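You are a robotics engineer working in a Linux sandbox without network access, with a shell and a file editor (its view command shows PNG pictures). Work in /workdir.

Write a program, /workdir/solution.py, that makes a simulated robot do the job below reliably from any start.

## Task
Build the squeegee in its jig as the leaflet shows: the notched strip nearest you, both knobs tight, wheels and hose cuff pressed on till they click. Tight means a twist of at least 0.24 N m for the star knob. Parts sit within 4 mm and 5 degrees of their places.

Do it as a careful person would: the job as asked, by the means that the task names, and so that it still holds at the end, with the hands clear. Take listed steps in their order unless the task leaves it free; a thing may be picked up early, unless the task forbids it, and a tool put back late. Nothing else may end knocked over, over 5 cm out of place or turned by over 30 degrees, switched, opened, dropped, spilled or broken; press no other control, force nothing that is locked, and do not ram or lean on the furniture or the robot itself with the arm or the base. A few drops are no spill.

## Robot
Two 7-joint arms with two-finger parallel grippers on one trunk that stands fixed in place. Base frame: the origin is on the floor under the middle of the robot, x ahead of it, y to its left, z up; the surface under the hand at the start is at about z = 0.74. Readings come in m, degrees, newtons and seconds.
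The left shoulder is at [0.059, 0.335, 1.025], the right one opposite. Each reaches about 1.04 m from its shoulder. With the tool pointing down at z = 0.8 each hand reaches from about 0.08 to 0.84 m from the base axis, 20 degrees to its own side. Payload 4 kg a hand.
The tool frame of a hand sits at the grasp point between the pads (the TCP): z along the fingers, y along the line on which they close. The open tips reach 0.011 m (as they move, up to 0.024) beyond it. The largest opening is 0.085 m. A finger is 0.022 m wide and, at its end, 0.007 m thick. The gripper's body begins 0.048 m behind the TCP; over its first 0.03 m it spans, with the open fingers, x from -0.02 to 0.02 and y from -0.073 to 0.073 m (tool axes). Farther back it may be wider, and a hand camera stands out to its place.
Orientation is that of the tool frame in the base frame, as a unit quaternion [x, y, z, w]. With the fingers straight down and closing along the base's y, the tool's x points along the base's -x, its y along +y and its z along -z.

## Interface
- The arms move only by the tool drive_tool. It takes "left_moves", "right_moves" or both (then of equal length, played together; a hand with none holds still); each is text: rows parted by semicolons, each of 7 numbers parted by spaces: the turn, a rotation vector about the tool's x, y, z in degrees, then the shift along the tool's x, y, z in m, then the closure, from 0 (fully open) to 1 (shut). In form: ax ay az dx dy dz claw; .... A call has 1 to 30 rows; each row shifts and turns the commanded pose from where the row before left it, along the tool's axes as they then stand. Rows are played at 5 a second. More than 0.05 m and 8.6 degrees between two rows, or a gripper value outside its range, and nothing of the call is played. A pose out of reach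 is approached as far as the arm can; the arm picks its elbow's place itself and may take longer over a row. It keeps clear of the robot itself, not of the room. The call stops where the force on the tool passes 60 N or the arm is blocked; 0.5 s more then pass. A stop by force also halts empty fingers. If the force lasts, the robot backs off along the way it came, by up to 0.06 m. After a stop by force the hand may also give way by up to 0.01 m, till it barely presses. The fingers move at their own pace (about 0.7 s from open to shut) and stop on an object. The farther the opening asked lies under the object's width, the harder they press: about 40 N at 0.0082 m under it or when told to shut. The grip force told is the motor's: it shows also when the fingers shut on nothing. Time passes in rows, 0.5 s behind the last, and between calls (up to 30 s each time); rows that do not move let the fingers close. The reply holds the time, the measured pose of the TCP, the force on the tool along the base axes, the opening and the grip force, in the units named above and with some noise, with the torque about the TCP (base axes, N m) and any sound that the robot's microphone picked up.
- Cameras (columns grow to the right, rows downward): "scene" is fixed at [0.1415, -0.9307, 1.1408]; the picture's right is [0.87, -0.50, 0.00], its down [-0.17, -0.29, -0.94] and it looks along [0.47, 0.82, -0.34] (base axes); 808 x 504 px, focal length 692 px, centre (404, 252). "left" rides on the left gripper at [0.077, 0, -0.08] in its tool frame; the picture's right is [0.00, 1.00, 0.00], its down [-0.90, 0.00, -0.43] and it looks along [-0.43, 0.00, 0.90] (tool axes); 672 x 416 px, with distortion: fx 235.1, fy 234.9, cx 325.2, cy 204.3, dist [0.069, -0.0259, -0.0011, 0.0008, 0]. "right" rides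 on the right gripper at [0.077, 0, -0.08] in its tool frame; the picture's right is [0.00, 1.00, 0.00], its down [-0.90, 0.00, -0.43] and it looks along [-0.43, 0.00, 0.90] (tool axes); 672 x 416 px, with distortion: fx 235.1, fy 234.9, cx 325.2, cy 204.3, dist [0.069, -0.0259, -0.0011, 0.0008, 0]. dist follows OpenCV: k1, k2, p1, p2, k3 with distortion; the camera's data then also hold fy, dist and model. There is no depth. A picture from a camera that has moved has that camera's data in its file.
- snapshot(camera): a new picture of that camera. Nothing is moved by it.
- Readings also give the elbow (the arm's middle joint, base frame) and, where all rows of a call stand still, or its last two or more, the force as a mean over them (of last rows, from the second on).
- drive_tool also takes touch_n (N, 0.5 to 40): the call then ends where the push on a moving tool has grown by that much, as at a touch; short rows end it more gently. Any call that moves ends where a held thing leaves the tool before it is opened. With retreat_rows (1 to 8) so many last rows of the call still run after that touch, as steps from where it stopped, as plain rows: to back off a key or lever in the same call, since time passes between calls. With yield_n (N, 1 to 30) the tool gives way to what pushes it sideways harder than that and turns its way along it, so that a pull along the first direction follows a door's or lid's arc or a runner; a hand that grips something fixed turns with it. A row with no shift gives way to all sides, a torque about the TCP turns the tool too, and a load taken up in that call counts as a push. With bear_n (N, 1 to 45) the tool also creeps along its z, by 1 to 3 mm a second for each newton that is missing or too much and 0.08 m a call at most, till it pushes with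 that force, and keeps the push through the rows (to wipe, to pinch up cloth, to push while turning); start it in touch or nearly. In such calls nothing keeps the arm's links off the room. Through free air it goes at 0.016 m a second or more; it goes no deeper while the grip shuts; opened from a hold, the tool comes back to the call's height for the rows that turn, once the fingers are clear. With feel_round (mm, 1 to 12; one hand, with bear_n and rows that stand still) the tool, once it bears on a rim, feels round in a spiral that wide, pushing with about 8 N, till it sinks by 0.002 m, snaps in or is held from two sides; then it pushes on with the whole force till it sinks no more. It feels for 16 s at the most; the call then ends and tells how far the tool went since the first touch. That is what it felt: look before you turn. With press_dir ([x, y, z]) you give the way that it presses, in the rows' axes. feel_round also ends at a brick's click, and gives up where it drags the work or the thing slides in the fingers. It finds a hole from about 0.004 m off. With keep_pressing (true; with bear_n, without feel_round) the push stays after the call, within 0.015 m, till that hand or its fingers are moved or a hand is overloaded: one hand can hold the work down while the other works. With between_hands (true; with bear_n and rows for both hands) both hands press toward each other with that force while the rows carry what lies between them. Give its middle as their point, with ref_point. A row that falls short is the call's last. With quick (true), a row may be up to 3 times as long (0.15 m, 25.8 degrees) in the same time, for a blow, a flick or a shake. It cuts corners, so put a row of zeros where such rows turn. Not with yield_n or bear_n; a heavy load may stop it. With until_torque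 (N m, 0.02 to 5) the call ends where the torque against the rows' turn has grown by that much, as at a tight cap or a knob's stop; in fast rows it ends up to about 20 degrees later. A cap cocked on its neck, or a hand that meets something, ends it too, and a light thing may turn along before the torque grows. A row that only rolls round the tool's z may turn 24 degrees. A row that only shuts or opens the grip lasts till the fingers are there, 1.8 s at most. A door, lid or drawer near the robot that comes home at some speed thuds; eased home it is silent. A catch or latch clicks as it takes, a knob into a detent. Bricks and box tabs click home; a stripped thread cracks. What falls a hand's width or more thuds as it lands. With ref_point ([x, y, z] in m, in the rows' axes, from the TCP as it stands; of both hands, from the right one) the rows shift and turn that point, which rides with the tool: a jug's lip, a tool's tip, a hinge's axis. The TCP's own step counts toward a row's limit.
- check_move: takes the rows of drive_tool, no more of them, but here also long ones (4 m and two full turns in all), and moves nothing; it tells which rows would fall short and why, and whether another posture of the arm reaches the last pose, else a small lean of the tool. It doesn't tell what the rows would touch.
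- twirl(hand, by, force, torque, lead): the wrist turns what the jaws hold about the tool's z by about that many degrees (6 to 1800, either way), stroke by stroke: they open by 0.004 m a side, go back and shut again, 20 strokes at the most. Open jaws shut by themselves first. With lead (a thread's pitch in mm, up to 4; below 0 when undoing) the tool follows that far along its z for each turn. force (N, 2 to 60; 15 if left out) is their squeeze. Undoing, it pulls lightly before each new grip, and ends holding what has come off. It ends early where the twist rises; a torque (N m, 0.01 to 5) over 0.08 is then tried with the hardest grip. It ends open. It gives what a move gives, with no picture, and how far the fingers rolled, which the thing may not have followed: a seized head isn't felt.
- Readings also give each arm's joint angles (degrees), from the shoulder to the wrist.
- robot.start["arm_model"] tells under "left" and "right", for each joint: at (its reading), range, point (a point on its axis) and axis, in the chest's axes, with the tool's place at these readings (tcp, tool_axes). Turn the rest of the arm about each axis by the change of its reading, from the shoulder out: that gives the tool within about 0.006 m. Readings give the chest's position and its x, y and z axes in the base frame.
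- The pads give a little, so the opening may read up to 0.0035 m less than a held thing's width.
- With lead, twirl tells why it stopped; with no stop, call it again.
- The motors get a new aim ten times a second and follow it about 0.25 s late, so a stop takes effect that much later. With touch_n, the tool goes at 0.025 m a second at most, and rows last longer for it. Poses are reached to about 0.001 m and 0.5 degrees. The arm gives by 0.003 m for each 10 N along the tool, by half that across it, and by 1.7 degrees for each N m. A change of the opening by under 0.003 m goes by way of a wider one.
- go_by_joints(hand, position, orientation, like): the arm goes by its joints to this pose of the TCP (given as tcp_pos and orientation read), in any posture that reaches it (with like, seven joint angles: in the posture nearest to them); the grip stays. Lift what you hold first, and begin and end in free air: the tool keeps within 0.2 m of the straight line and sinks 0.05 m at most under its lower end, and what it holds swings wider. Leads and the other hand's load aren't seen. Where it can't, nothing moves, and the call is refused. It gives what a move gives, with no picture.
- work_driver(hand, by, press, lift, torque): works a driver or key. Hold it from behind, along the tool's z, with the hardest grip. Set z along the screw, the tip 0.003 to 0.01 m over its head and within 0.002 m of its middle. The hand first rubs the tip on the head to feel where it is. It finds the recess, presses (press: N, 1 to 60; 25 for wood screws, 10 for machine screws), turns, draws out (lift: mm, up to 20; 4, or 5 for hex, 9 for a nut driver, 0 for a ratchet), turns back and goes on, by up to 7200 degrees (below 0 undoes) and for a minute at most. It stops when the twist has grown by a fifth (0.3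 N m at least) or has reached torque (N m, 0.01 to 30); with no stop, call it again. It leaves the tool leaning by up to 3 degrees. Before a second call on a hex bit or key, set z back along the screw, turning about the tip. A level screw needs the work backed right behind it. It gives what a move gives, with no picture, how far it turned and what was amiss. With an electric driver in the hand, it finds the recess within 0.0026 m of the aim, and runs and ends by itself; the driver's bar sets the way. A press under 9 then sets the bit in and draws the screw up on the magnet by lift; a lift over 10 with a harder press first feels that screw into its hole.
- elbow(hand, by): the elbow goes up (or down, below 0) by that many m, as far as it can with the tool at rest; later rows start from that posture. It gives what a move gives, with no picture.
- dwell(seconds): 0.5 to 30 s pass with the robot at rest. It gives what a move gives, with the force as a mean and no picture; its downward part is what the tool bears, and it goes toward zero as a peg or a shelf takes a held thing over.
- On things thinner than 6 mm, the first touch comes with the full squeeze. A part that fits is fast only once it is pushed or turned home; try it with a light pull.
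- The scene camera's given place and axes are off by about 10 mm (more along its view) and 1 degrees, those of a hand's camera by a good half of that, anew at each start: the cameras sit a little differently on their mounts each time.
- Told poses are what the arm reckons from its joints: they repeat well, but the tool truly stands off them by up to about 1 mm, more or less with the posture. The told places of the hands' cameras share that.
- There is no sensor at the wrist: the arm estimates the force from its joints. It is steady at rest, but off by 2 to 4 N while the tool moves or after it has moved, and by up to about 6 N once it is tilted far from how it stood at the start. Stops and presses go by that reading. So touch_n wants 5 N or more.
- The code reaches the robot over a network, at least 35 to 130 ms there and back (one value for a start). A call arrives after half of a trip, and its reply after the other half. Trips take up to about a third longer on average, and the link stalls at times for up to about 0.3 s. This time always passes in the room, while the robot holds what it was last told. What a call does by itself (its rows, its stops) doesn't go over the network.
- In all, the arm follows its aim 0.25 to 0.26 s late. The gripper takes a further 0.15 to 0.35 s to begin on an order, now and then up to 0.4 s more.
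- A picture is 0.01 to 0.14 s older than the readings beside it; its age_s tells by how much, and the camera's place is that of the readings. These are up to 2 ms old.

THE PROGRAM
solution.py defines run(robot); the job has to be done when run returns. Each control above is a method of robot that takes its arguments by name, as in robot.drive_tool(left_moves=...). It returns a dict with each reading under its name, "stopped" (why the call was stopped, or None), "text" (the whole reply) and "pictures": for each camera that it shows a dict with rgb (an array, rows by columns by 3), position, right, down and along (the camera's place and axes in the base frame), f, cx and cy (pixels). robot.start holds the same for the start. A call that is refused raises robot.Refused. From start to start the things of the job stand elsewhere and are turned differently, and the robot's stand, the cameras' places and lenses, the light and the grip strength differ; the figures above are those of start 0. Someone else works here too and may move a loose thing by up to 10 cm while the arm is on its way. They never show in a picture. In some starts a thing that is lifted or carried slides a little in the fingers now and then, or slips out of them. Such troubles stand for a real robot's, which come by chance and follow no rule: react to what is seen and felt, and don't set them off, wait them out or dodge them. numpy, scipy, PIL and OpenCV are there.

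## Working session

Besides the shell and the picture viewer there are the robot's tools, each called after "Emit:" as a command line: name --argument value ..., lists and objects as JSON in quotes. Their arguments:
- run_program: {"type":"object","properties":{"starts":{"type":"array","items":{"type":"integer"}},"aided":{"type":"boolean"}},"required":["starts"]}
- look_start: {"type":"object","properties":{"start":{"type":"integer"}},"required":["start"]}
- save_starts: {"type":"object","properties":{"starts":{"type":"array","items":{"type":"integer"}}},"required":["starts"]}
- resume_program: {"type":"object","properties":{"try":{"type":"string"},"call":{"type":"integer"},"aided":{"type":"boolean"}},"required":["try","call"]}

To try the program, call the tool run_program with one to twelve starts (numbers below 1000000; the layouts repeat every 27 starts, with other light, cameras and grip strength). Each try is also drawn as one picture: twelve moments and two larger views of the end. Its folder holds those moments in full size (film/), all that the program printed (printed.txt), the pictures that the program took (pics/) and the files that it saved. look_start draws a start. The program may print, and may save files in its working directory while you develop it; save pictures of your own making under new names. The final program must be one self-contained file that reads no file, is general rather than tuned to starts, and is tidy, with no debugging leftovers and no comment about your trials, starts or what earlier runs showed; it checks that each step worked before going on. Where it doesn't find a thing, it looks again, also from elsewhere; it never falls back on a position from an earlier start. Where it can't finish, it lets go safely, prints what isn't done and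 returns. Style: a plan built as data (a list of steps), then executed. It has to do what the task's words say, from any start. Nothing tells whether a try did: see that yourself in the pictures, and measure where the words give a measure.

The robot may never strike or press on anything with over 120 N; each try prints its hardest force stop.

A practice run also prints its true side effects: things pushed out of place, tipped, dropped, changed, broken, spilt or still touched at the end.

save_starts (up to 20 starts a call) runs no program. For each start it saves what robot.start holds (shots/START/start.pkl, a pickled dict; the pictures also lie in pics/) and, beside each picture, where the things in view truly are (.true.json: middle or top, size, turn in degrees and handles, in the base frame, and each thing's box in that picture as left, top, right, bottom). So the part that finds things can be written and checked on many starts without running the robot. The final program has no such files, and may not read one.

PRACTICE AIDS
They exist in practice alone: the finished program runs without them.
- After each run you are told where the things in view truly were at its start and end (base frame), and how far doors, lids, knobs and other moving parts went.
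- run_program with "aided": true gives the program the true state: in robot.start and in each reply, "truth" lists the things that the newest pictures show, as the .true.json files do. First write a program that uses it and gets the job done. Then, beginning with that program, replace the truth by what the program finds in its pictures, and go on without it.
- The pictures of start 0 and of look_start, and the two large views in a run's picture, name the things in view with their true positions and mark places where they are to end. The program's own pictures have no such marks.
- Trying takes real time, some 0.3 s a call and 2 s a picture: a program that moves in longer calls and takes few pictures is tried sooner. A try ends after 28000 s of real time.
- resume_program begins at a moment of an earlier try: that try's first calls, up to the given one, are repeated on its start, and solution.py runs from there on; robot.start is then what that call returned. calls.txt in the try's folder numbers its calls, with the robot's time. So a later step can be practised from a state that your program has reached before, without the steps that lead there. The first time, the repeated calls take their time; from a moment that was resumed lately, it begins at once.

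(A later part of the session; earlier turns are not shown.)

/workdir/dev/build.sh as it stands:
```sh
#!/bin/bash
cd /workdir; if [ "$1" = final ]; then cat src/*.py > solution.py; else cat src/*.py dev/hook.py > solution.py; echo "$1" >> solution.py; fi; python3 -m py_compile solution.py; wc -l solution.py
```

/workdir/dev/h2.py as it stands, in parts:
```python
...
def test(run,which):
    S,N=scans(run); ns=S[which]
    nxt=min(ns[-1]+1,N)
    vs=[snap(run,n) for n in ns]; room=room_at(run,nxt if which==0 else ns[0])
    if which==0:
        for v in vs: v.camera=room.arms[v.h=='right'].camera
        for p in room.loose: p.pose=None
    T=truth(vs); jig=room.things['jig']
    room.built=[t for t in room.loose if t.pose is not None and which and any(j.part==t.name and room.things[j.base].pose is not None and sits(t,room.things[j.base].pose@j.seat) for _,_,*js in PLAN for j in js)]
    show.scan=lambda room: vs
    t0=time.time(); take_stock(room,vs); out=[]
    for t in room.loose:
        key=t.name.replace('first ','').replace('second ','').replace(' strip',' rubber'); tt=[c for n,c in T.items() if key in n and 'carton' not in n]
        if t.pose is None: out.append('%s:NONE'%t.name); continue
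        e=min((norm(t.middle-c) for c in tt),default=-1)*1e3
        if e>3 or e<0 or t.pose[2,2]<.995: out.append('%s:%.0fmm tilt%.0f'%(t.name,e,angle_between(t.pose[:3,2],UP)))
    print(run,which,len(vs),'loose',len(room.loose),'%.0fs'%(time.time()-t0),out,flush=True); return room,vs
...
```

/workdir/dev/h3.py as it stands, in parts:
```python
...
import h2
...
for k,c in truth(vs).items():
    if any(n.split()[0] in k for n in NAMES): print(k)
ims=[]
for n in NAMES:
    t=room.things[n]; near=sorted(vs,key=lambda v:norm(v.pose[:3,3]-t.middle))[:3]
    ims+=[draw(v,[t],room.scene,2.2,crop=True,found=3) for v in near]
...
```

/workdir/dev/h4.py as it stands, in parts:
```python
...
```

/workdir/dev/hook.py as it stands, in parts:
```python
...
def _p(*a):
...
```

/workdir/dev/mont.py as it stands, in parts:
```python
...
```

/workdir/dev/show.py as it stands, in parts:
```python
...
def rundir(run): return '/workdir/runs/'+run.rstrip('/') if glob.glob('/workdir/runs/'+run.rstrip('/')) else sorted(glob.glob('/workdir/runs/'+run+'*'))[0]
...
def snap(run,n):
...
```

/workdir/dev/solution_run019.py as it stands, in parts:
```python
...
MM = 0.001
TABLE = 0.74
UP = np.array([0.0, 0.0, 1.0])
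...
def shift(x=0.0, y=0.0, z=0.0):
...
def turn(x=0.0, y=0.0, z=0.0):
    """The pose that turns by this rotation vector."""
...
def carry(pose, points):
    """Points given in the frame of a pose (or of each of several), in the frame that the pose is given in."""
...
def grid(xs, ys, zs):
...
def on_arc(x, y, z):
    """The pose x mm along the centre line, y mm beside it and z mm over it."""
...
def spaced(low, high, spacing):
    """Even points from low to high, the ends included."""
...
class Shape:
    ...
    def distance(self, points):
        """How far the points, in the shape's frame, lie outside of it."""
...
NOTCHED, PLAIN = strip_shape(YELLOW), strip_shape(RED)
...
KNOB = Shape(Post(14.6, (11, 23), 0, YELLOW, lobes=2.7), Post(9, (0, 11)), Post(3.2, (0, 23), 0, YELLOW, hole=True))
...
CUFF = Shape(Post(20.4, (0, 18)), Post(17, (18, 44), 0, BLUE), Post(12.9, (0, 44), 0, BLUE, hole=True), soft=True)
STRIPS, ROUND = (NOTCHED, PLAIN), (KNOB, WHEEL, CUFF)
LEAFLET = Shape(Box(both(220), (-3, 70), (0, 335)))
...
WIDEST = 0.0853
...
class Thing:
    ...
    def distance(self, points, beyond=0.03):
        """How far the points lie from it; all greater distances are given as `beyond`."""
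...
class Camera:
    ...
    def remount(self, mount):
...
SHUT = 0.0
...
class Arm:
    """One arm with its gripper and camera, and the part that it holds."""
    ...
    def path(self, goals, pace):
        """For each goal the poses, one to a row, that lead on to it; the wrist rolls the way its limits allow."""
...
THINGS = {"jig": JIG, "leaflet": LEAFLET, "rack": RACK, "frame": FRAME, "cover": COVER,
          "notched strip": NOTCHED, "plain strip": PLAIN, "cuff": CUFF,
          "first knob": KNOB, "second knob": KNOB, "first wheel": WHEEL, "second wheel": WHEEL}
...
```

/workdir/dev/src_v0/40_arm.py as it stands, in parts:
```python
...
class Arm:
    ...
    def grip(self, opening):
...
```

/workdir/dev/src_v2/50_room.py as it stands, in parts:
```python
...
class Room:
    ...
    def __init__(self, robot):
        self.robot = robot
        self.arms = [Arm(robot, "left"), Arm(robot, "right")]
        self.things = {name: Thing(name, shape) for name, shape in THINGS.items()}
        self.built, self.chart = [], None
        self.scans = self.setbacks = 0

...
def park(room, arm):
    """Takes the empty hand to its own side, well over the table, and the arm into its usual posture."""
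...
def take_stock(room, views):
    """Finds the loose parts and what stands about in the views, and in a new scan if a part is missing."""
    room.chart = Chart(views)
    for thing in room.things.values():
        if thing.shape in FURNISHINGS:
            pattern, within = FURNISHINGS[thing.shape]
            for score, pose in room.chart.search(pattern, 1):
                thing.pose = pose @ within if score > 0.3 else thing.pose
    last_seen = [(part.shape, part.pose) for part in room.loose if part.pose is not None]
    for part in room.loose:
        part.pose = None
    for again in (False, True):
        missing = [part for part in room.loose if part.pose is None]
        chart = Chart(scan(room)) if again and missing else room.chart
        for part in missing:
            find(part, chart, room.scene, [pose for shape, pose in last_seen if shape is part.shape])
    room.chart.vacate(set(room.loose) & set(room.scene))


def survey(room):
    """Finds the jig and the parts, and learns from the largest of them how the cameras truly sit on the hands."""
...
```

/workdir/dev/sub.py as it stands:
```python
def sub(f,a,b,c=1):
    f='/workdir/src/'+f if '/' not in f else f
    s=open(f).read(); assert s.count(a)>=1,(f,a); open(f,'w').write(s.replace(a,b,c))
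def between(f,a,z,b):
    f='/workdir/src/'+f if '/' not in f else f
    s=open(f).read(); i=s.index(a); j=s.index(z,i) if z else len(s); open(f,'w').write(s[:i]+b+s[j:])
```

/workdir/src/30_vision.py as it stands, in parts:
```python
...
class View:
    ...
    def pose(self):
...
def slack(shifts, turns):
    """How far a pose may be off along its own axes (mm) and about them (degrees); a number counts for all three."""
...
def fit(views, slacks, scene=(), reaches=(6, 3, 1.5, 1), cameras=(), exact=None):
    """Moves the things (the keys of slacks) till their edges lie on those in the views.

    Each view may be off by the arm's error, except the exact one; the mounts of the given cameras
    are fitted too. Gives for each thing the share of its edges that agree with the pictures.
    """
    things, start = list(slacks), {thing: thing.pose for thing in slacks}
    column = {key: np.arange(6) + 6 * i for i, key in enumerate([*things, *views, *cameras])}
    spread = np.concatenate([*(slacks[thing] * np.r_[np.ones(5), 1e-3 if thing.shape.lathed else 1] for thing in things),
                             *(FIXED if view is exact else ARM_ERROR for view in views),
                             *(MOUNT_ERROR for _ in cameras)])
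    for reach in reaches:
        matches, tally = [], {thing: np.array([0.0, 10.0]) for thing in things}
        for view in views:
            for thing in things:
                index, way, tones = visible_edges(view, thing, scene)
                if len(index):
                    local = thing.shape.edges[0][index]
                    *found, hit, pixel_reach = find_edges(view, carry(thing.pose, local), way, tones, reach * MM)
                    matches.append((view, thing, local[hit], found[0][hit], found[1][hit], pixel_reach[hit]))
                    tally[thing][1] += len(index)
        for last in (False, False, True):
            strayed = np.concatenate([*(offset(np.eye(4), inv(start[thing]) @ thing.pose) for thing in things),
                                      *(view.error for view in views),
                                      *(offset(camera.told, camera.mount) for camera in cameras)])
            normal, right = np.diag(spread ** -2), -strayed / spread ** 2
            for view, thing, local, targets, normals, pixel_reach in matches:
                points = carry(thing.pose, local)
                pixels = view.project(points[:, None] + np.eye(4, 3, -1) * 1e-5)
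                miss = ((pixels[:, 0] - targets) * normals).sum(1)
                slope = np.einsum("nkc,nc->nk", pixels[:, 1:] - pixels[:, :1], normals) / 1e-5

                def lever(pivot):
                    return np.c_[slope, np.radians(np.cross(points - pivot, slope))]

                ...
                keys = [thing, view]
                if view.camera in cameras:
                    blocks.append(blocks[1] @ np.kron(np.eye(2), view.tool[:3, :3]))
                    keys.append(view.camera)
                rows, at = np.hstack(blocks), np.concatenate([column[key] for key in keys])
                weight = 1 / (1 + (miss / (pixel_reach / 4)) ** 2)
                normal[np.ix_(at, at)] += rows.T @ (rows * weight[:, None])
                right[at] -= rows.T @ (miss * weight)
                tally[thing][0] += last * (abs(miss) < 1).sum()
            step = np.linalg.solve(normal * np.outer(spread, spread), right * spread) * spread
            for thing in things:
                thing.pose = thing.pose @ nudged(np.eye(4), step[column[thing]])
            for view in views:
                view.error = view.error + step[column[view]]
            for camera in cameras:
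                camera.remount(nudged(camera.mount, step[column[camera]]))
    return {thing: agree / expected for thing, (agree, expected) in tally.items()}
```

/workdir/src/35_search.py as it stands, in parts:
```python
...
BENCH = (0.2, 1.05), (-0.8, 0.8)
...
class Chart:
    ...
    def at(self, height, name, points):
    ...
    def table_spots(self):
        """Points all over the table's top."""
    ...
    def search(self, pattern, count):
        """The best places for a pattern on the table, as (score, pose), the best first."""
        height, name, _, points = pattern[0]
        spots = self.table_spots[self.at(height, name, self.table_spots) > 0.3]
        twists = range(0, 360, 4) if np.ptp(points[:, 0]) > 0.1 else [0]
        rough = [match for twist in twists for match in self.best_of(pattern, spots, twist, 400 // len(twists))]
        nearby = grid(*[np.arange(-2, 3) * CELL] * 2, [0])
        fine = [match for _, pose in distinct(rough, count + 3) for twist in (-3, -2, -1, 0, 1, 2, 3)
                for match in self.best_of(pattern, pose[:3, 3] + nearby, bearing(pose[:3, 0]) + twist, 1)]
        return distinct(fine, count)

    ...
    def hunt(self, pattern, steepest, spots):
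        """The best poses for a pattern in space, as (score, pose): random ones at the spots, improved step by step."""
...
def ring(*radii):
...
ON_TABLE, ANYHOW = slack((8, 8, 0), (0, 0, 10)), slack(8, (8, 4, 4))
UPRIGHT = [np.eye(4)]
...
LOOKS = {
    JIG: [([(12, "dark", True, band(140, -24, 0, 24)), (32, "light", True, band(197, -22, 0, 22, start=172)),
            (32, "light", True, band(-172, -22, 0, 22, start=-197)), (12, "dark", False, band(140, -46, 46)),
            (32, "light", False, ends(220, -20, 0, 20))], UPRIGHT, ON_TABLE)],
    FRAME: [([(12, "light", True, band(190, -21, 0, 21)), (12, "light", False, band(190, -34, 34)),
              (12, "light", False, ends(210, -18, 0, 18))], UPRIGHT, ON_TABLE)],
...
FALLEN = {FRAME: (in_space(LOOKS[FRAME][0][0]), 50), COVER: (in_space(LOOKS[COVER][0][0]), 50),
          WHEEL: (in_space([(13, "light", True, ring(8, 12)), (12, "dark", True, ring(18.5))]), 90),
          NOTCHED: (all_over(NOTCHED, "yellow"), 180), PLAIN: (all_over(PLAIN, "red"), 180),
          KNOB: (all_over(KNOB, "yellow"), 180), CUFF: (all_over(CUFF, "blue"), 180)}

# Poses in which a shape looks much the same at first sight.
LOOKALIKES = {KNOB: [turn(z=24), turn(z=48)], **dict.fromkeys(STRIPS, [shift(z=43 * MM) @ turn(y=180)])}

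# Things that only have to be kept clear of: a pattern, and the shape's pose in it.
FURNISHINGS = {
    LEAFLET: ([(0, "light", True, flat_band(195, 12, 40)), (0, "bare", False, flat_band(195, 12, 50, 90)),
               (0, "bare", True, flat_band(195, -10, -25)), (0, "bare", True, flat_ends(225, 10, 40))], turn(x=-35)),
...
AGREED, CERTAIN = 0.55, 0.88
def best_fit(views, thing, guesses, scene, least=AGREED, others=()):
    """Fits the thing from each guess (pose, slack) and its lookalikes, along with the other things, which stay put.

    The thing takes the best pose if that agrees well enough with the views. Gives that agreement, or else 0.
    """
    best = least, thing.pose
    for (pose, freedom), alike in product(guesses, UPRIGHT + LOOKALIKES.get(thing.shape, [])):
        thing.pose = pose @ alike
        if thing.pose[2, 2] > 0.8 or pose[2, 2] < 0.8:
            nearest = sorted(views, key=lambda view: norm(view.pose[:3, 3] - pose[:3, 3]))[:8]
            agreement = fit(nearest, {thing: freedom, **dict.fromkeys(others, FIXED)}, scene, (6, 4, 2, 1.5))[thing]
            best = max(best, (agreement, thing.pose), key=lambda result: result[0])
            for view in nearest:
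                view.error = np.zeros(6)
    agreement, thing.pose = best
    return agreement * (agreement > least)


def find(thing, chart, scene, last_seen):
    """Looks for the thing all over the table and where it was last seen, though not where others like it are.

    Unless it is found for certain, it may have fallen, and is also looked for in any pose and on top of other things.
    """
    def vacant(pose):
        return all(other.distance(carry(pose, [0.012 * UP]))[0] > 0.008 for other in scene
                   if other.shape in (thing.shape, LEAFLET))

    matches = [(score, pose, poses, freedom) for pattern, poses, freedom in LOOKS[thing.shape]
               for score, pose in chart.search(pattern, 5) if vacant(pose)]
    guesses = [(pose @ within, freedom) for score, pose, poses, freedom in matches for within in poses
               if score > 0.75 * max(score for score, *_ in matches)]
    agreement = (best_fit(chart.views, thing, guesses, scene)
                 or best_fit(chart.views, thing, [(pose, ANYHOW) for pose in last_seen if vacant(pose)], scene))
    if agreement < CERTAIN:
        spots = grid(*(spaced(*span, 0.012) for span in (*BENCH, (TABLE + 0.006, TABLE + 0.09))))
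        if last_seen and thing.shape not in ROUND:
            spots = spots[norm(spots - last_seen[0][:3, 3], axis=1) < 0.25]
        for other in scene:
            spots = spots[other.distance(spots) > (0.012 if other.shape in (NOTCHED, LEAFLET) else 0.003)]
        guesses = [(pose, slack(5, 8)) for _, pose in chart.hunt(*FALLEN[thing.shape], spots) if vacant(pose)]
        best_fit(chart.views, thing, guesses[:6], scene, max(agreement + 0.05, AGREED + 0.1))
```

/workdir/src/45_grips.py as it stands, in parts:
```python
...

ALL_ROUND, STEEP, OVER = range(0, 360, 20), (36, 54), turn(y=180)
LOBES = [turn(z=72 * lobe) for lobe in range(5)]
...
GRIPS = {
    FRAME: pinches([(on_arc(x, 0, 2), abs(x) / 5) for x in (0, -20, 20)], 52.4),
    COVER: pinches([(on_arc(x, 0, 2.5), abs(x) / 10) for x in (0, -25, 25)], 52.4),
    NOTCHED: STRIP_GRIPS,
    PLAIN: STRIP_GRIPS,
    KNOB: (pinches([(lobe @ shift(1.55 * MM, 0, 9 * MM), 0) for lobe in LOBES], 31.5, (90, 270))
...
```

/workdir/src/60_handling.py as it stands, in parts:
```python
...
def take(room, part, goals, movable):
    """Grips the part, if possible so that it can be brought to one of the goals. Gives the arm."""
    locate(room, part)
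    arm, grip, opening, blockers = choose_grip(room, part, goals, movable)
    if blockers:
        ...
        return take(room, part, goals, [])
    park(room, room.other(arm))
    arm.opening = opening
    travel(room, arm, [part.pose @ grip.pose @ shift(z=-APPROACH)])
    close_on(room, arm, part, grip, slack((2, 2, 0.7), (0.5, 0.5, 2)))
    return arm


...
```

View /workdir/dev/m.png

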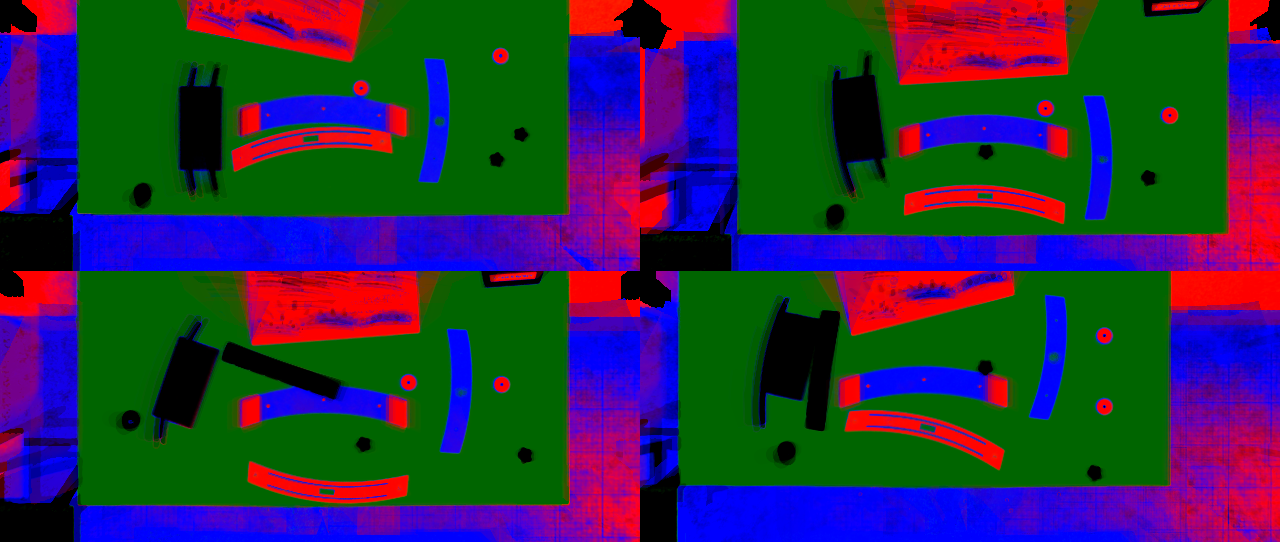

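```bash
cd /workdir && cat dev/agree.py; python3 - <<'EOF'
import sys; sys.path.insert(0,'dev')
from sub import *
sub('35_search.py',"spots = self.table_spots[self.at(height, name, self.table_spots) > 0.3]","spots = self.table_spots[self.at(height, name, self.table_spots[:, None] + ring(14)).max(1) > 0.5]")
EOF
python3 dev/h4.py 019_start5 019_start13 019_start14 019_start23
```

```text
# agreement of right and wrong fits, by part and context
import re,glob,sys,collections,numpy as np
D=collections.defaultdict(list)
for f in glob.glob('/workdir/runs/%s*/log.txt'%sys.argv[1]):
    st=[]
    for l in open(f):
        d=len(l)-len(l.lstrip()); w=l.split()
        if '(t=' in l: st=[x for x in st if x[0]<d]+[(d,w[0])]
        m=re.match(r' *fit (.*) ([01]\.\d\d) moved.*err \[(.*)\]',l)
        if m:
            ctx=[x for x in st if x[0]<d][-1][1]; e=np.linalg.norm([float(x) for x in m[3].split()]); n=m[1].split()[-1]
            D[n,ctx,'ok' if e<(4.5 if n=='knob' else 2.5) else 'far' if e>8 else 'mid'].append(float(m[2]))
for n,ctx in sorted({k[:2] for k in D}):
    print('%-6s %-10s'%(n,ctx),*['%s %3d %s'%(t,len(D[n,ctx,t]),np.percentile(D[n,ctx,t],[0,10,50,100]).round(2)) for t in ('ok','mid','far') if D[n,ctx,t]])
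019_start5 [('0.90', array([1., 1.]), -84), ('0.54', array([-11.,  66.]), -77), ('0.53', array([  3., -75.]), -91), ('0.48', array([-26., 120.]), -72), ('0.48', array([-4., 32.]), -80)]
019_start13 [('0.97', array([1., 0.]), -93), ('0.57', array([ -8., -73.]), -100), ('0.51', array([-4., 90.]), -84), ('0.47', array([ 28., -30.]), 84), ('0.46', array([  13., -123.]), 80)]
019_start14 [('0.95', array([1., 1.]), 85), ('0.53', array([ -1., -77.]), 93), ('0.48', array([   1., -111.]), 96), ('0.47', array([-42.,  14.]), -113), ('0.46', array([11., 81.]), 77)]
019_start23 [('0.97', array([1., 0.]), -104), ('0.55', array([16., 78.]), -97), ('0.50', array([309., -29.]), -73), ('0.50', array([-23., -73.]), -112), ('0.47', array([ 16., 119.]), -92)]
```

```bash
cd /workdir && python3 - <<'EOF'
import sys; sys.path.insert(0,'dev')
from sub import *
sub('30_vision.py',"""    are fitted too. Gives for each thing the share of its edges that agree with the pictures.
""","""    are fitted too. Gives for each thing the share of its edges that agree with the pictures, or
    less if few of the edges that run across it do.
""")
sub('30_vision.py',"matches, tally = [], {thing: np.array([0.0, 10.0]) for thing in things}","matches, tally = [], {thing: np.array([[0.0, 5.0], [10.0, 10.0]]) for thing in things}")
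sub('30_vision.py',"""                    matches.append((view, thing, local[hit], found[0][hit], found[1][hit], pixel_reach[hit]))
                    tally[thing][1] += len(index)
""","""                    kinds = np.c_[np.ones(len(way)), abs(way @ thing.pose[:3, 0]) < 0.7]
                    matches.append((view, thing, *(array[hit] for array in (local, *found, pixel_reach, kinds))))
                    tally[thing][1] += kinds.sum(0)
""")
sub('30_vision.py',"for view, thing, local, targets, normals, pixel_reach in matches:","for view, thing, local, targets, normals, pixel_reach, kinds in matches:")
sub('30_vision.py',"tally[thing][0] += last * (abs(miss) < 1).sum()","tally[thing][0] += last * kinds[abs(miss) < 1].sum(0)")
sub('30_vision.py',"    return {thing: agree / expected for thing, (agree, expected) in tally.items()}","    global LAST; LAST=tally\n    return {thing: min(agree / expected * [1, 1.5]) for thing, (agree, expected) in tally.items()}")
EOF
cat > dev/h5.py <<'EOF'
# replay fits of long parts: agreement (all, cross) at the right pose and slid along the arc
import sys,re,collections; sys.path.insert(0,'/workdir/dev')
import show
from show import *
D=collections.defaultdict(list)
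for run in sys.argv[1:]:
    ns=[]; st=[]
    for l in open(rundir(run)+'/log.txt'):
        d=len(l)-len(l.lstrip()); w=l.split()
        if '(t=' in l: st=[x for x in st if x[0]<d]+[(d,w[0])]
        if w[0]=='snap': ns.append(int(w[1]))
        m=re.match(r' *fit (.*) ([01]\.\d\d) moved.* at \[(.*)\] err \[(.*)\]',l)
        if m and ns:
            ctx=[x for x in st if x[0]<d][-1][1]; name=m[1]; use=ns[-1:] if ctx=='close_on' else ns[-2:]; ns=[]
            if ctx not in('locate','close_on','line_up','install','hand_over') or THINGS[name] in ROUND or name=='jig': continue
            vs=[snap(run,n) for n in use]; T=vs[-1].things; t=T.get(name)
            if t is None: continue
            truth=np.array([float(x) for x in m[3].split()])-np.array([float(x) for x in m[4].split()])
            p0=shift(*truth*MM-t.middle)@t.pose; row=[]
            for s in (0,8,25):
                t.pose=p0@on_arc(s,0,0)
                for v in vs: v.error=np.zeros(6)
                fit(vs,{t:slack(3,3) if ctx!='close_on' else slack(2,2)},list(T.values()),(6,4,2,1.5)); a,e=show.LAST[t]; err=norm(t.middle*1e3-truth)
                D[name.split()[-1],ctx,'ok' if err<2.5 else 'off' if err>5 else 'mid'].append((*(a/e),e[1]))
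for k in sorted(D):
    x=np.array(D[k])
    if k[2]!='mid': print('%-6s %-9s %-3s %3d'%(*k,len(x)),'all',np.percentile(x[:,0],[0,10,50,100]),'cross',np.percentile(x[:,1],[0,10,50,90,100]),'n',np.percentile(x[:,2],[0,50]))
EOF
(python3 dev/h5.py 019_start0 019_start1 019_start4 019_start6 019_start8 > dev/f1.txt 2>&1 & python3 dev/h5.py 019_start9 019_start13 019_start14 019_start23 019_start25 > dev/f2.txt 2>&1; wait; cat dev/f1.txt; echo; cat dev/f2.txt)
```

```text
cover  close_on  off   5 all [0.3  0.32 0.36 0.41] cross [0.08 0.09 0.12 0.15 0.15] n [40. 40.]
cover  close_on  ok   10 all [0.69 0.7  0.74 0.78] cross [0.67 0.7  0.88 0.89 0.89] n [40. 44.]
cover  install   off  20 all [0.19 0.21 0.29 0.43] cross [0.1  0.12 0.14 0.22 0.38] n [130.  144.5]
cover  install   ok   11 all [0.55 0.56 0.59 0.78] cross [0.78 0.78 0.81 0.85 0.9 ] n [129. 144.]
cover  line_up   off   5 all [0.38 0.38 0.5  0.55] cross [0.05 0.05 0.06 0.13 0.13] n [47. 81.]
cover  line_up   ok   10 all [0.54 0.67 0.77 0.83] cross [0.22 0.53 0.68 0.76 0.76] n [75. 88.]
cover  locate    off   8 all [0.45 0.48 0.52 0.6 ] cross [0.06 0.07 0.09 0.11 0.14] n [122. 162.]
cover  locate    ok    9 all [0.68 0.84 0.92 0.95] cross [0.4  0.7  0.93 0.97 0.97] n [100. 162.]
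frame  close_on  off   9 all [0.84 0.84 0.88 0.93] cross [0.23 0.26 0.33 0.51 0.53] n [22. 26.]
frame  close_on  ok    6 all [0.94 0.94 0.96 0.97] cross [0.73 0.75 0.77 0.81 0.82] n [22. 24.]
frame  install   off   8 all [0.78 0.78 0.79 0.85] cross [0.12 0.12 0.16 0.17 0.19] n [105.  107.5]
frame  install   ok    5 all [0.92 0.92 0.93 0.94] cross [0.69 0.71 0.79 0.88 0.88] n [107. 108.]
frame  line_up   off  27 all [0.76 0.78 0.83 0.87] cross [0.12 0.15 0.2  0.28 0.3 ] n [50. 52.]
frame  line_up   ok   15 all [0.9  0.91 0.94 0.95] cross [0.74 0.75 0.8  0.88 0.9 ] n [50. 50.]
frame  locate    off   7 all [0.76 0.76 0.79 0.83] cross [0.09 0.1  0.15 0.18 0.21] n [ 86. 113.]
frame  locate    ok    5 all [0.93 0.93 0.93 0.95] cross [0.85 0.86 0.86 0.88 0.88] n [102. 115.]
strip  close_on  off  30 all [0.67 0.71 0.86 0.89] cross [0.19 0.19 0.5  0.62 0.75] n [10.  12.5]
strip  close_on  ok   15 all [0.86 0.87 0.88 0.9 ] cross [0.5  0.5  0.57 0.77 0.81] n [10. 12.]
strip  hand_over off   2 all [0.61 0.61 0.64 0.66] cross [0.11 0.12 0.12 0.13 0.13] n [46.  53.5]
strip  hand_over ok    3 all [0.83 0.83 0.86 0.92] cross [0.63 0.65 0.73 0.82 0.84] n [62. 62.]
strip  install   off  16 all [0.72 0.74 0.76 0.82] cross [0.17 0.19 0.23 0.32 0.32] n [31. 35.]
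strip  install   ok   10 all [0.81 0.85 0.86 0.9 ] cross [0.6  0.6  0.65 0.78 0.79] n [31. 37.]
strip  line_up   off  20 all [0.61 0.65 0.73 0.84] cross [0.12 0.14 0.17 0.24 0.25] n [21. 29.]
strip  line_up   ok   11 all [0.8  0.83 0.89 0.94] cross [0.69 0.69 0.87 0.89 0.9 ] n [29. 46.]
strip  locate    off  14 all [0.55 0.59 0.66 0.72] cross [0.09 0.1  0.12 0.14 0.15] n [54.  72.5]
strip  locate    ok   23 all [0.85 0.86 0.93 0.96] cross [0.66 0.8  0.88 0.93 0.94] n [65. 73.]

cover  close_on  off   5 all [0.33 0.34 0.38 0.39] cross [0.11 0.11 0.14 0.14 0.14] n [37. 63.]
cover  close_on  ok    9 all [0.69 0.7  0.8  0.83] cross [0.8  0.8  0.9  0.92 0.92] n [40. 63.]
cover  install   off   9 all [0.26 0.26 0.32 0.41] cross [0.04 0.05 0.11 0.14 0.19] n [136. 142.]
cover  install   ok    7 all [0.55 0.57 0.67 0.75] cross [0.45 0.64 0.81 0.86 0.9 ] n [136. 139.]
cover  line_up   off   8 all [0.46 0.49 0.51 0.54] cross [0.05 0.05 0.07 0.1  0.1 ] n [51.  77.5]
cover  line_up   ok   16 all [0.64 0.76 0.79 0.86] cross [0.29 0.51 0.72 0.77 0.77] n [75.  79.5]
cover  locate    off   5 all [0.36 0.38 0.41 0.52] cross [0.06 0.06 0.07 0.09 0.09] n [147. 162.]
cover  locate    ok    9 all [0.75 0.75 0.83 0.92] cross [0.75 0.77 0.94 0.97 0.97] n [156. 159.]
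frame  close_on  off   9 all [0.81 0.84 0.87 0.94] cross [0.19 0.22 0.31 0.5  0.5 ] n [22. 26.]
frame  close_on  ok    6 all [0.95 0.95 0.96 0.97] cross [0.77 0.77 0.78 0.82 0.82] n [22.  24.5]
frame  install   off   9 all [0.77 0.77 0.79 0.85] cross [0.1  0.1  0.14 0.2  0.22] n [ 99. 114.]
frame  install   ok    5 all [0.92 0.92 0.92 0.93] cross [0.78 0.8  0.83 0.86 0.86] n [ 99. 114.]
frame  line_up   off  17 all [0.76 0.77 0.8  0.85] cross [0.13 0.17 0.23 0.35 0.4 ] n [30. 56.]
frame  line_up   ok   13 all [0.89 0.9  0.93 0.95] cross [0.72 0.79 0.86 0.9  0.91] n [39. 54.]
frame  locate    off   9 all [0.73 0.75 0.79 0.86] cross [0.06 0.1  0.12 0.15 0.15] n [ 85. 101.]
frame  locate    ok    5 all [0.9  0.9  0.93 0.96] cross [0.86 0.86 0.87 0.91 0.91] n [ 87. 102.]
strip  close_on  off  31 all [0.7  0.71 0.85 0.91] cross [0.19 0.23 0.55 0.7  0.81] n [10. 22.]
strip  close_on  ok   16 all [0.85 0.86 0.89 0.91] cross [0.5  0.64 0.75 0.8  0.81] n [10. 23.]
strip  hand_over off   3 all [0.57 0.58 0.63 0.64] cross [0.12 0.12 0.13 0.17 0.18] n [51. 55.]
strip  hand_over ok    3 all [0.87 0.87 0.87 0.88] cross [0.72 0.73 0.77 0.78 0.79] n [42. 43.]
strip  install   off  18 all [0.58 0.68 0.74 0.79] cross [0.15 0.19 0.22 0.27 0.3 ] n [29.  35.5]
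strip  install   ok   12 all [0.83 0.84 0.85 0.89] cross [0.6  0.62 0.65 0.69 0.69] n [34. 37.]
strip  line_up   off  19 all [0.63 0.66 0.77 0.86] cross [0.1  0.12 0.18 0.25 0.32] n [19. 28.]
strip  line_up   ok   12 all [0.81 0.86 0.92 0.94] cross [0.71 0.74 0.81 0.89 0.9 ] n [17. 37.]
strip  locate    off  20 all [0.57 0.6  0.68 0.78] cross [0.09 0.1  0.14 0.24 0.31] n [21.  63.5]
strip  locate    ok   26 all [0.77 0.84 0.91 0.96] cross [0.45 0.65 0.86 0.93 0.94] n [33.  75.5]
```

```bash
cd /workdir && python3 - <<'EOF'
import sys; sys.path.insert(0,'dev')
from sub import *
sub('30_vision.py',"    global LAST; LAST=tally\n","")
EOF
(python3 dev/h2.py 019_start5:-1 019_start6:-1 019_start11:-1 019_start5:0 019_start13:0 019_start14:0 019_start23:0 016_start15:0 016_start18:0 016_start21:0 016_start3:0 016_start7:0 > dev/f1.txt 2>&1 & python3 dev/h2.py 017_start2:0 017_start10:0 017_start12:0 017_start16:0 017_start19:0 017_start20:0 017_start22:0 017_start24:0 017_start26:0 019_start9:0 019_start11:0 019_start25:0 > dev/f2.txt 2>&1; wait; cat dev/f1.txt dev/f2.txt | tail -40)
```

```text
019_start5 -1 14 loose 9 38s ['frame:1mm tilt8']
019_start6 -1 14 loose 4 16s ['second knob:3mm tilt87']
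019_start11 -1 14 loose 8 38s ['notched strip:1mm tilt132']
019_start5 0 14 loose 9 31s []
019_start13 0 14 loose 9 36s []
019_start14 0 14 loose 9 50s ['notched strip:1mm tilt92']
019_start23 0 14 loose 9 43s ['notched strip:1mm tilt84']
016_start15 0 14 loose 9 31s ['second knob:4mm tilt0']
016_start18 0 14 loose 9 32s ['second knob:2mm tilt9']
016_start21 0 14 loose 9 30s []
016_start3 0 14 loose 9 27s ['cover:11mm tilt1']
016_start7 0 14 loose 9 32s ['first knob:5mm tilt0']
017_start2 0 14 loose 9 45s ['notched strip:1mm tilt86', 'first knob:3mm tilt0', 'second knob:3mm tilt0']
017_start10 0 14 loose 9 40s ['cuff:6mm tilt175']
017_start12 0 14 loose 9 34s ['plain strip:1mm tilt85']
017_start16 0 14 loose 9 32s []
017_start19 0 14 loose 9 25s []
017_start20 0 14 loose 9 43s ['cover:4mm tilt0', 'notched strip:0mm tilt86']
017_start22 0 14 loose 9 48s ['cover:NONE', 'second knob:549mm tilt111']
017_start24 0 14 loose 9 40s ['first knob:4mm tilt0', 'second knob:4mm tilt0']
017_start26 0 14 loose 9 33s ['first knob:3mm tilt0', 'second knob:5mm tilt0']
019_start9 0 14 loose 9 27s ['first knob:3mm tilt0', 'second knob:3mm tilt0']
019_start11 0 14 loose 9 32s ['notched strip:1mm tilt83', 'plain strip:2mm tilt8']
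019_start25 0 14 loose 9 30s ['first knob:4mm tilt0']
```

```bash
cd /workdir && sed -i 's/if any(n.split()\[0\] in k for n in NAMES)/if any(n.split()[-1] in k for n in NAMES)/; s/^    t=room.things\[n\]; near/    t=room.things[n]\n    if t.pose is None: continue\n    near/' dev/h3.py && (python3 dev/h3.py 016_start3:0 cover > dev/f1.txt; cp dev/m.png dev/m0.png; python3 dev/h3.py 017_start10:0 cuff >> dev/f1.txt; cp dev/m.png dev/m1.png; python3 dev/h3.py 017_start22:0 "cover,second knob,first knob" >> dev/f1.txt; cp dev/m.png dev/m2.png; python3 dev/h3.py 016_start18:0 "second knob" >> dev/f1.txt); cut -c1-170 dev/f1.txt; python3 dev/mont.py 3 0.6 dev/m.png dev/m0.png dev/m1.png dev/m2.png
```

```text
   cover 1 least 0.55 -> 0.61 (array([ 679.25, -503.05,  755.5 ]), array([ 0., -0.,  1.]), np.float64(109.72903837886794))
   cover 6 least 0.66 -> 0.66 (array([ 677.88, -499.46,  764.21]), array([-0.  , -0.01,  1.  ]), np.float64(109.77207520248515))
016_start3 0 14 loose 9 26s ['cover:11mm tilt1']
squeegee cover[ 0.68 -0.51  0.76]
   cuff 1 least 0.55 -> 0.77 (array([475.57,   2.92, 762.  ]), array([0., 0., 1.]), np.float64(-2.0000008701953638))
   cuff 6 least 0.82 -> 0.84 (array([475.75,   2.73, 756.  ]), array([-0.09, -0.02, -1.  ]), np.float64(-159.7106645607521))
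017_start10 0 14 loose 9 28s ['cuff:6mm tilt175']
hose cuff[0.48 0.   0.76]
   cover 1 least 0.55 -> 0.00 None
   cover 0 least 0.55 -> 0.00 None
   cover 6 least 0.65 -> 0.00 None
   first knob 4 least 0.55 -> 0.77 (array([ 379.39, -520.37,  751.5 ]), array([ 0., -0.,  1.]), np.float64(44.97221571137744))
   first knob 6 least 0.82 -> 0.00 (array([ 379.39, -520.37,  751.5 ]), array([ 0., -0.,  1.]), np.float64(44.97221571137744))
   second knob 3 least 0.55 -> 0.72 (array([ 503.29, -561.11,  751.5 ]), array([0., 0., 1.]), np.float64(48.269779539811786))
   second knob 6 least 0.77 -> 0.78 (array([345.95,  28.03, 751.13]), array([ 0.93, -0.03, -0.36]), np.float64(-77.83063242752856))
   cover 1 least 0.55 -> 0.00 None
   cover 0 least 0.55 -> 0.00 None
   cover 6 least 0.65 -> 0.00 None
017_start22 0 14 loose 9 35s ['cover:NONE', 'second knob:549mm tilt111']
squeegee cover[ 0.6  -0.37  0.76]
star knob[ 0.38 -0.52  0.75]
star knob[ 0.5  -0.56  0.75]
star knobs carton[ 0.94 -0.53  0.78]
   second knob 1 least 0.55 -> 0.76 (array([ 486.96, -469.22,  751.5 ]), array([0., 0., 1.]), np.float64(33.1516087747552))
   second knob 6 least 0.81 -> 0.83 (array([ 484.04, -471.85,  751.24]), array([0.15, 0.03, 0.99]), np.float64(-110.14788095254686))
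016_start18 0 14 loose 9 21s ['second knob:2mm tilt9']
star knob[ 0.54 -0.53  0.75]
star knob[ 0.48 -0.47  0.75]
star knobs carton[ 0.9  -0.48  0.78]
```

View /workdir/dev/m.png

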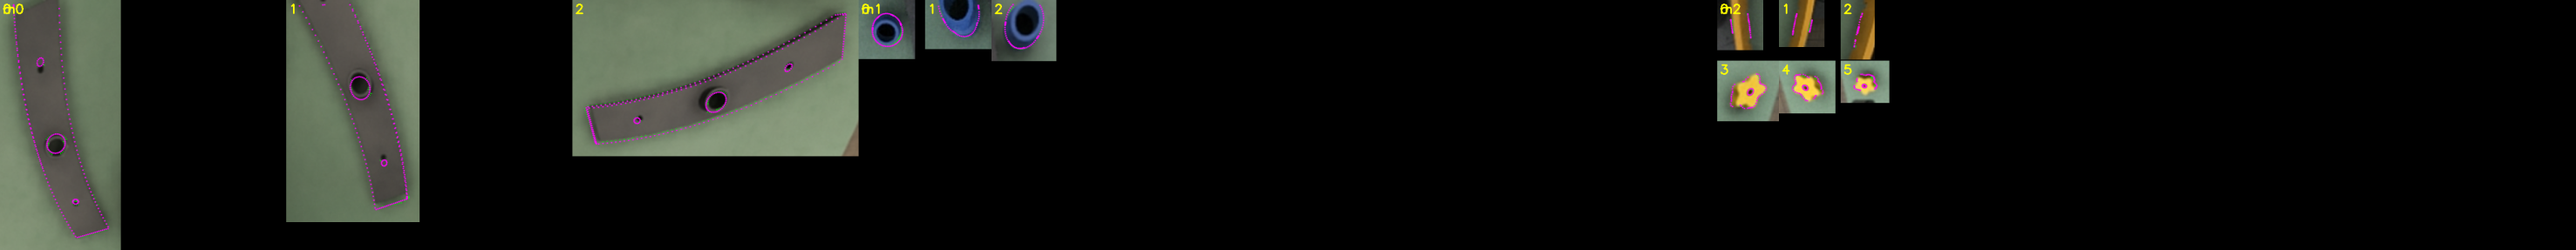

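```bash
cd /workdir && python3 - <<'EOF'
import sys; sys.path.insert(0,'dev')
from sub import *
between('35_search.py',"# Poses in which a shape looks much","# Things that only have",'''# Poses in which a shape looks much the same at first sight.
OVER = turn(y=180)
LOOKALIKES = {KNOB: [flip @ turn(z=twist) for flip in (np.eye(4), shift(z=30 * MM) @ OVER) for twist in (0, 24, 48)],
              CUFF: [np.eye(4), shift(z=44 * MM) @ OVER], **dict.fromkeys(STRIPS, [np.eye(4), shift(z=43 * MM) @ OVER])}

''')
sub('35_search.py',"UPRIGHT + LOOKALIKES.get(thing.shape, [])","LOOKALIKES.get(thing.shape, UPRIGHT)")
sub('45_grips.py',"ALL_ROUND, STEEP, OVER = range(0, 360, 20), (36, 54), turn(y=180)","ALL_ROUND, STEEP = range(0, 360, 20), (36, 54)")
between('35_search.py',"def find(thing",None,'''def find(thing, chart, scene, last_seen, handled):
    """Looks for the thing all over the table and where it was last seen, though not where others like it are.

    If it is missing, or has been handled and is not found for certain, it is looked for in any pose as well.
    """
    rivals = [other for other in scene if other.shape in (thing.shape, LEAFLET, thing.shape is KNOB and NOTCHED)]

    def vacant(pose):
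        return all(other.distance(carry(pose, [0.012 * UP]))[0] > 0.008 for other in rivals)

    matches = [(score, pose, poses, freedom) for pattern, poses, freedom in LOOKS[thing.shape]
               for score, pose in chart.search(pattern, 5) if vacant(pose)]
    guesses = [(pose @ within, freedom) for score, pose, poses, freedom in matches for within in poses
               if score > 0.75 * max(score for score, *_ in matches)]
    agreement = (best_fit(chart.views, thing, guesses, scene)
                 or best_fit(chart.views, thing, [(pose, ANYHOW) for pose in last_seen if vacant(pose)], scene))
    if agreement < (CERTAIN if handled else AGREED):
        spots = grid(*(spaced(*span, 0.012) for span in (*BENCH, (TABLE + 0.006, TABLE + 0.09))))
        if last_seen and thing.shape not in ROUND:
            spots = spots[norm(spots - last_seen[0][:3, 3], axis=1) < 0.25]
        for other in scene:
            spots = spots[other.distance(spots) > (0.012 if other in rivals else 0.003)]
        guesses = [(pose, slack(5, 8)) for _, pose in chart.hunt(*FALLEN[thing.shape], spots) if vacant(pose)]
        best_fit(chart.views, thing, guesses[:6], scene, max(agreement + 0.05, AGREED + 0.1))
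''')
sub('50_room.py',"""            find(part, chart, room.scene, [pose for shape, pose in last_seen if shape is part.shape])
""","""            former = [pose for shape, pose in last_seen if shape is part.shape]
            find(part, chart, room.scene, former, part.shape in room.handled)
""")
sub('50_room.py',"self.built, self.chart = [], None","self.built, self.handled, self.chart = [], set(), None")
sub('60_handling.py',"""    park(room, room.other(arm))
    arm.opening = opening
""","""    park(room, room.other(arm))
    room.handled.add(part.shape)
    arm.opening = opening
""")
sub('/workdir/dev/h2.py',"""    if which==0:
        for v in vs: v.camera=room.arms[v.h=='right'].camera
        for p in room.loose: p.pose=None
""","""    if which==0:
        for v in vs: v.camera=room.arms[v.h=='right'].camera
        for p in room.things.values(): p.pose=None
        for a in room.arms: a.camera.remount(a.camera.told)
    else: room.handled=set(GRIPS)
""")
sub('/workdir/dev/h2.py',"t0=time.time(); take_stock(room,vs); out=[]","show.look=lambda *a:[]; show.park=lambda *a:0\n    t0=time.time(); take_stock(room,vs) if which else survey(room); out=[]")
EOF
(python3 dev/h2.py 019_start5:-1 019_start6:-1 019_start11:-1 019_start5:0 019_start13:0 019_start14:0 019_start23:0 016_start15:0 016_start18:0 016_start21:0 016_start3:0 016_start7:0 > dev/f1.txt 2>&1 & python3 dev/h2.py 017_start2:0 017_start10:0 017_start12:0 017_start16:0 017_start19:0 017_start20:0 017_start22:0 017_start24:0 017_start26:0 019_start9:0 019_start11:0 019_start25:0 > dev/f2.txt 2>&1; wait; cat dev/f1.txt dev/f2.txt | tail -40)
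```

```text
019_start5 -1 14 loose 9 35s ['frame:1mm tilt8']
019_start6 -1 14 loose 4 16s ['second knob:0mm tilt88']
019_start11 -1 14 loose 8 32s ['notched strip:1mm tilt132']
019_start5 0 14 loose 9 28s []
019_start13 0 14 loose 9 34s []
019_start14 0 14 loose 9 34s ['notched strip:0mm tilt89']
019_start23 0 14 loose 9 35s ['notched strip:1mm tilt84']
016_start15 0 14 loose 9 36s ['second knob:4mm tilt0']
016_start18 0 14 loose 9 34s []
016_start21 0 14 loose 9 37s []
016_start3 0 14 loose 9 37s []
016_start7 0 14 loose 9 34s ['first knob:5mm tilt0']
017_start2 0 14 loose 9 29s ['notched strip:1mm tilt85', 'first knob:3mm tilt0', 'second knob:3mm tilt0']
017_start10 0 14 loose 9 29s []
017_start12 0 14 loose 9 32s ['plain strip:1mm tilt85']
017_start16 0 14 loose 9 29s []
017_start19 0 14 loose 9 32s []
017_start20 0 14 loose 9 34s ['notched strip:0mm tilt86']
017_start22 0 14 loose 9 32s ['second knob:3mm tilt0']
017_start24 0 14 loose 9 33s ['first knob:3mm tilt0', 'second knob:4mm tilt0']
017_start26 0 14 loose 9 35s ['first knob:3mm tilt0', 'second knob:5mm tilt0']
019_start9 0 14 loose 9 36s ['first knob:3mm tilt0', 'second knob:3mm tilt0']
019_start11 0 14 loose 9 40s ['notched strip:2mm tilt83', 'plain strip:1mm tilt11']
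019_start25 0 14 loose 9 32s ['first knob:4mm tilt0']
```

```bash
cd /workdir && cat >> dev/hook.py <<'EOF'
# ---- injected faults (practice only): DROPS = parts let fall mid-carry, OFFSET = mm of wrong aim for round parts
DROPS=0; OFFSET=0; POOL=['frame','notched strip','plain strip','cover','first knob','second knob','first wheel','second wheel','cuff']; _inj={}
def _rng():
    if 'rng' not in _inj:
        _inj['rng']=np.random.default_rng(int(_spy[0].start['pictures']['left']['rgb'].sum())); _inj['todo']=set(_inj['rng'].choice(POOL,DROPS,False)); _inj['off']=set()
    return _inj['rng']
_play=Arm.play
def _play2(self,poses,pressing=False,**g):
    r=_rng()
    if self.held and self.held.name in _inj['todo'] and _spy[0].tag=='bring_in' and not g and len(poses)>3 and norm((poses[-1]-self.aim)[:2,3])>.06:
        k=max(1,int(len(poses)*r.uniform(.3,1.05))); _inj['todo'].discard(self.held.name); _play(self,poses[:k])
        _p('INJECTED DROP',self.held.name,self.held.middle*1e3); print('(injected drop: %s)'%self.held.name)
        self.opening=min(self.grip.width+.012,WIDEST); _play(self,[self.aim]); self.opening=SHUT; return _play(self,[self.aim])
    return _play(self,poses,pressing,**g)
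Arm.play=_play2
_line_up=line_up
def line_up(room,arm,base,seat,views):
    t=_line_up(room,arm,base,seat,views); r=_rng()
    if OFFSET and arm.held.shape in ROUND and arm.held.name not in _inj['off']:
        _inj['off'].add(arm.held.name); a=r.uniform(0,6.28); d=OFFSET*MM*np.array([np.cos(a),np.sin(a)]); _p('INJECTED OFFSET',d*1e3); t=shift(*d)@t
    return t
EOF
dev/build.sh 'DROPS=2; OFFSET=2.5'; cp -r src dev/src_v3
```

```text
1686 solution.py
```

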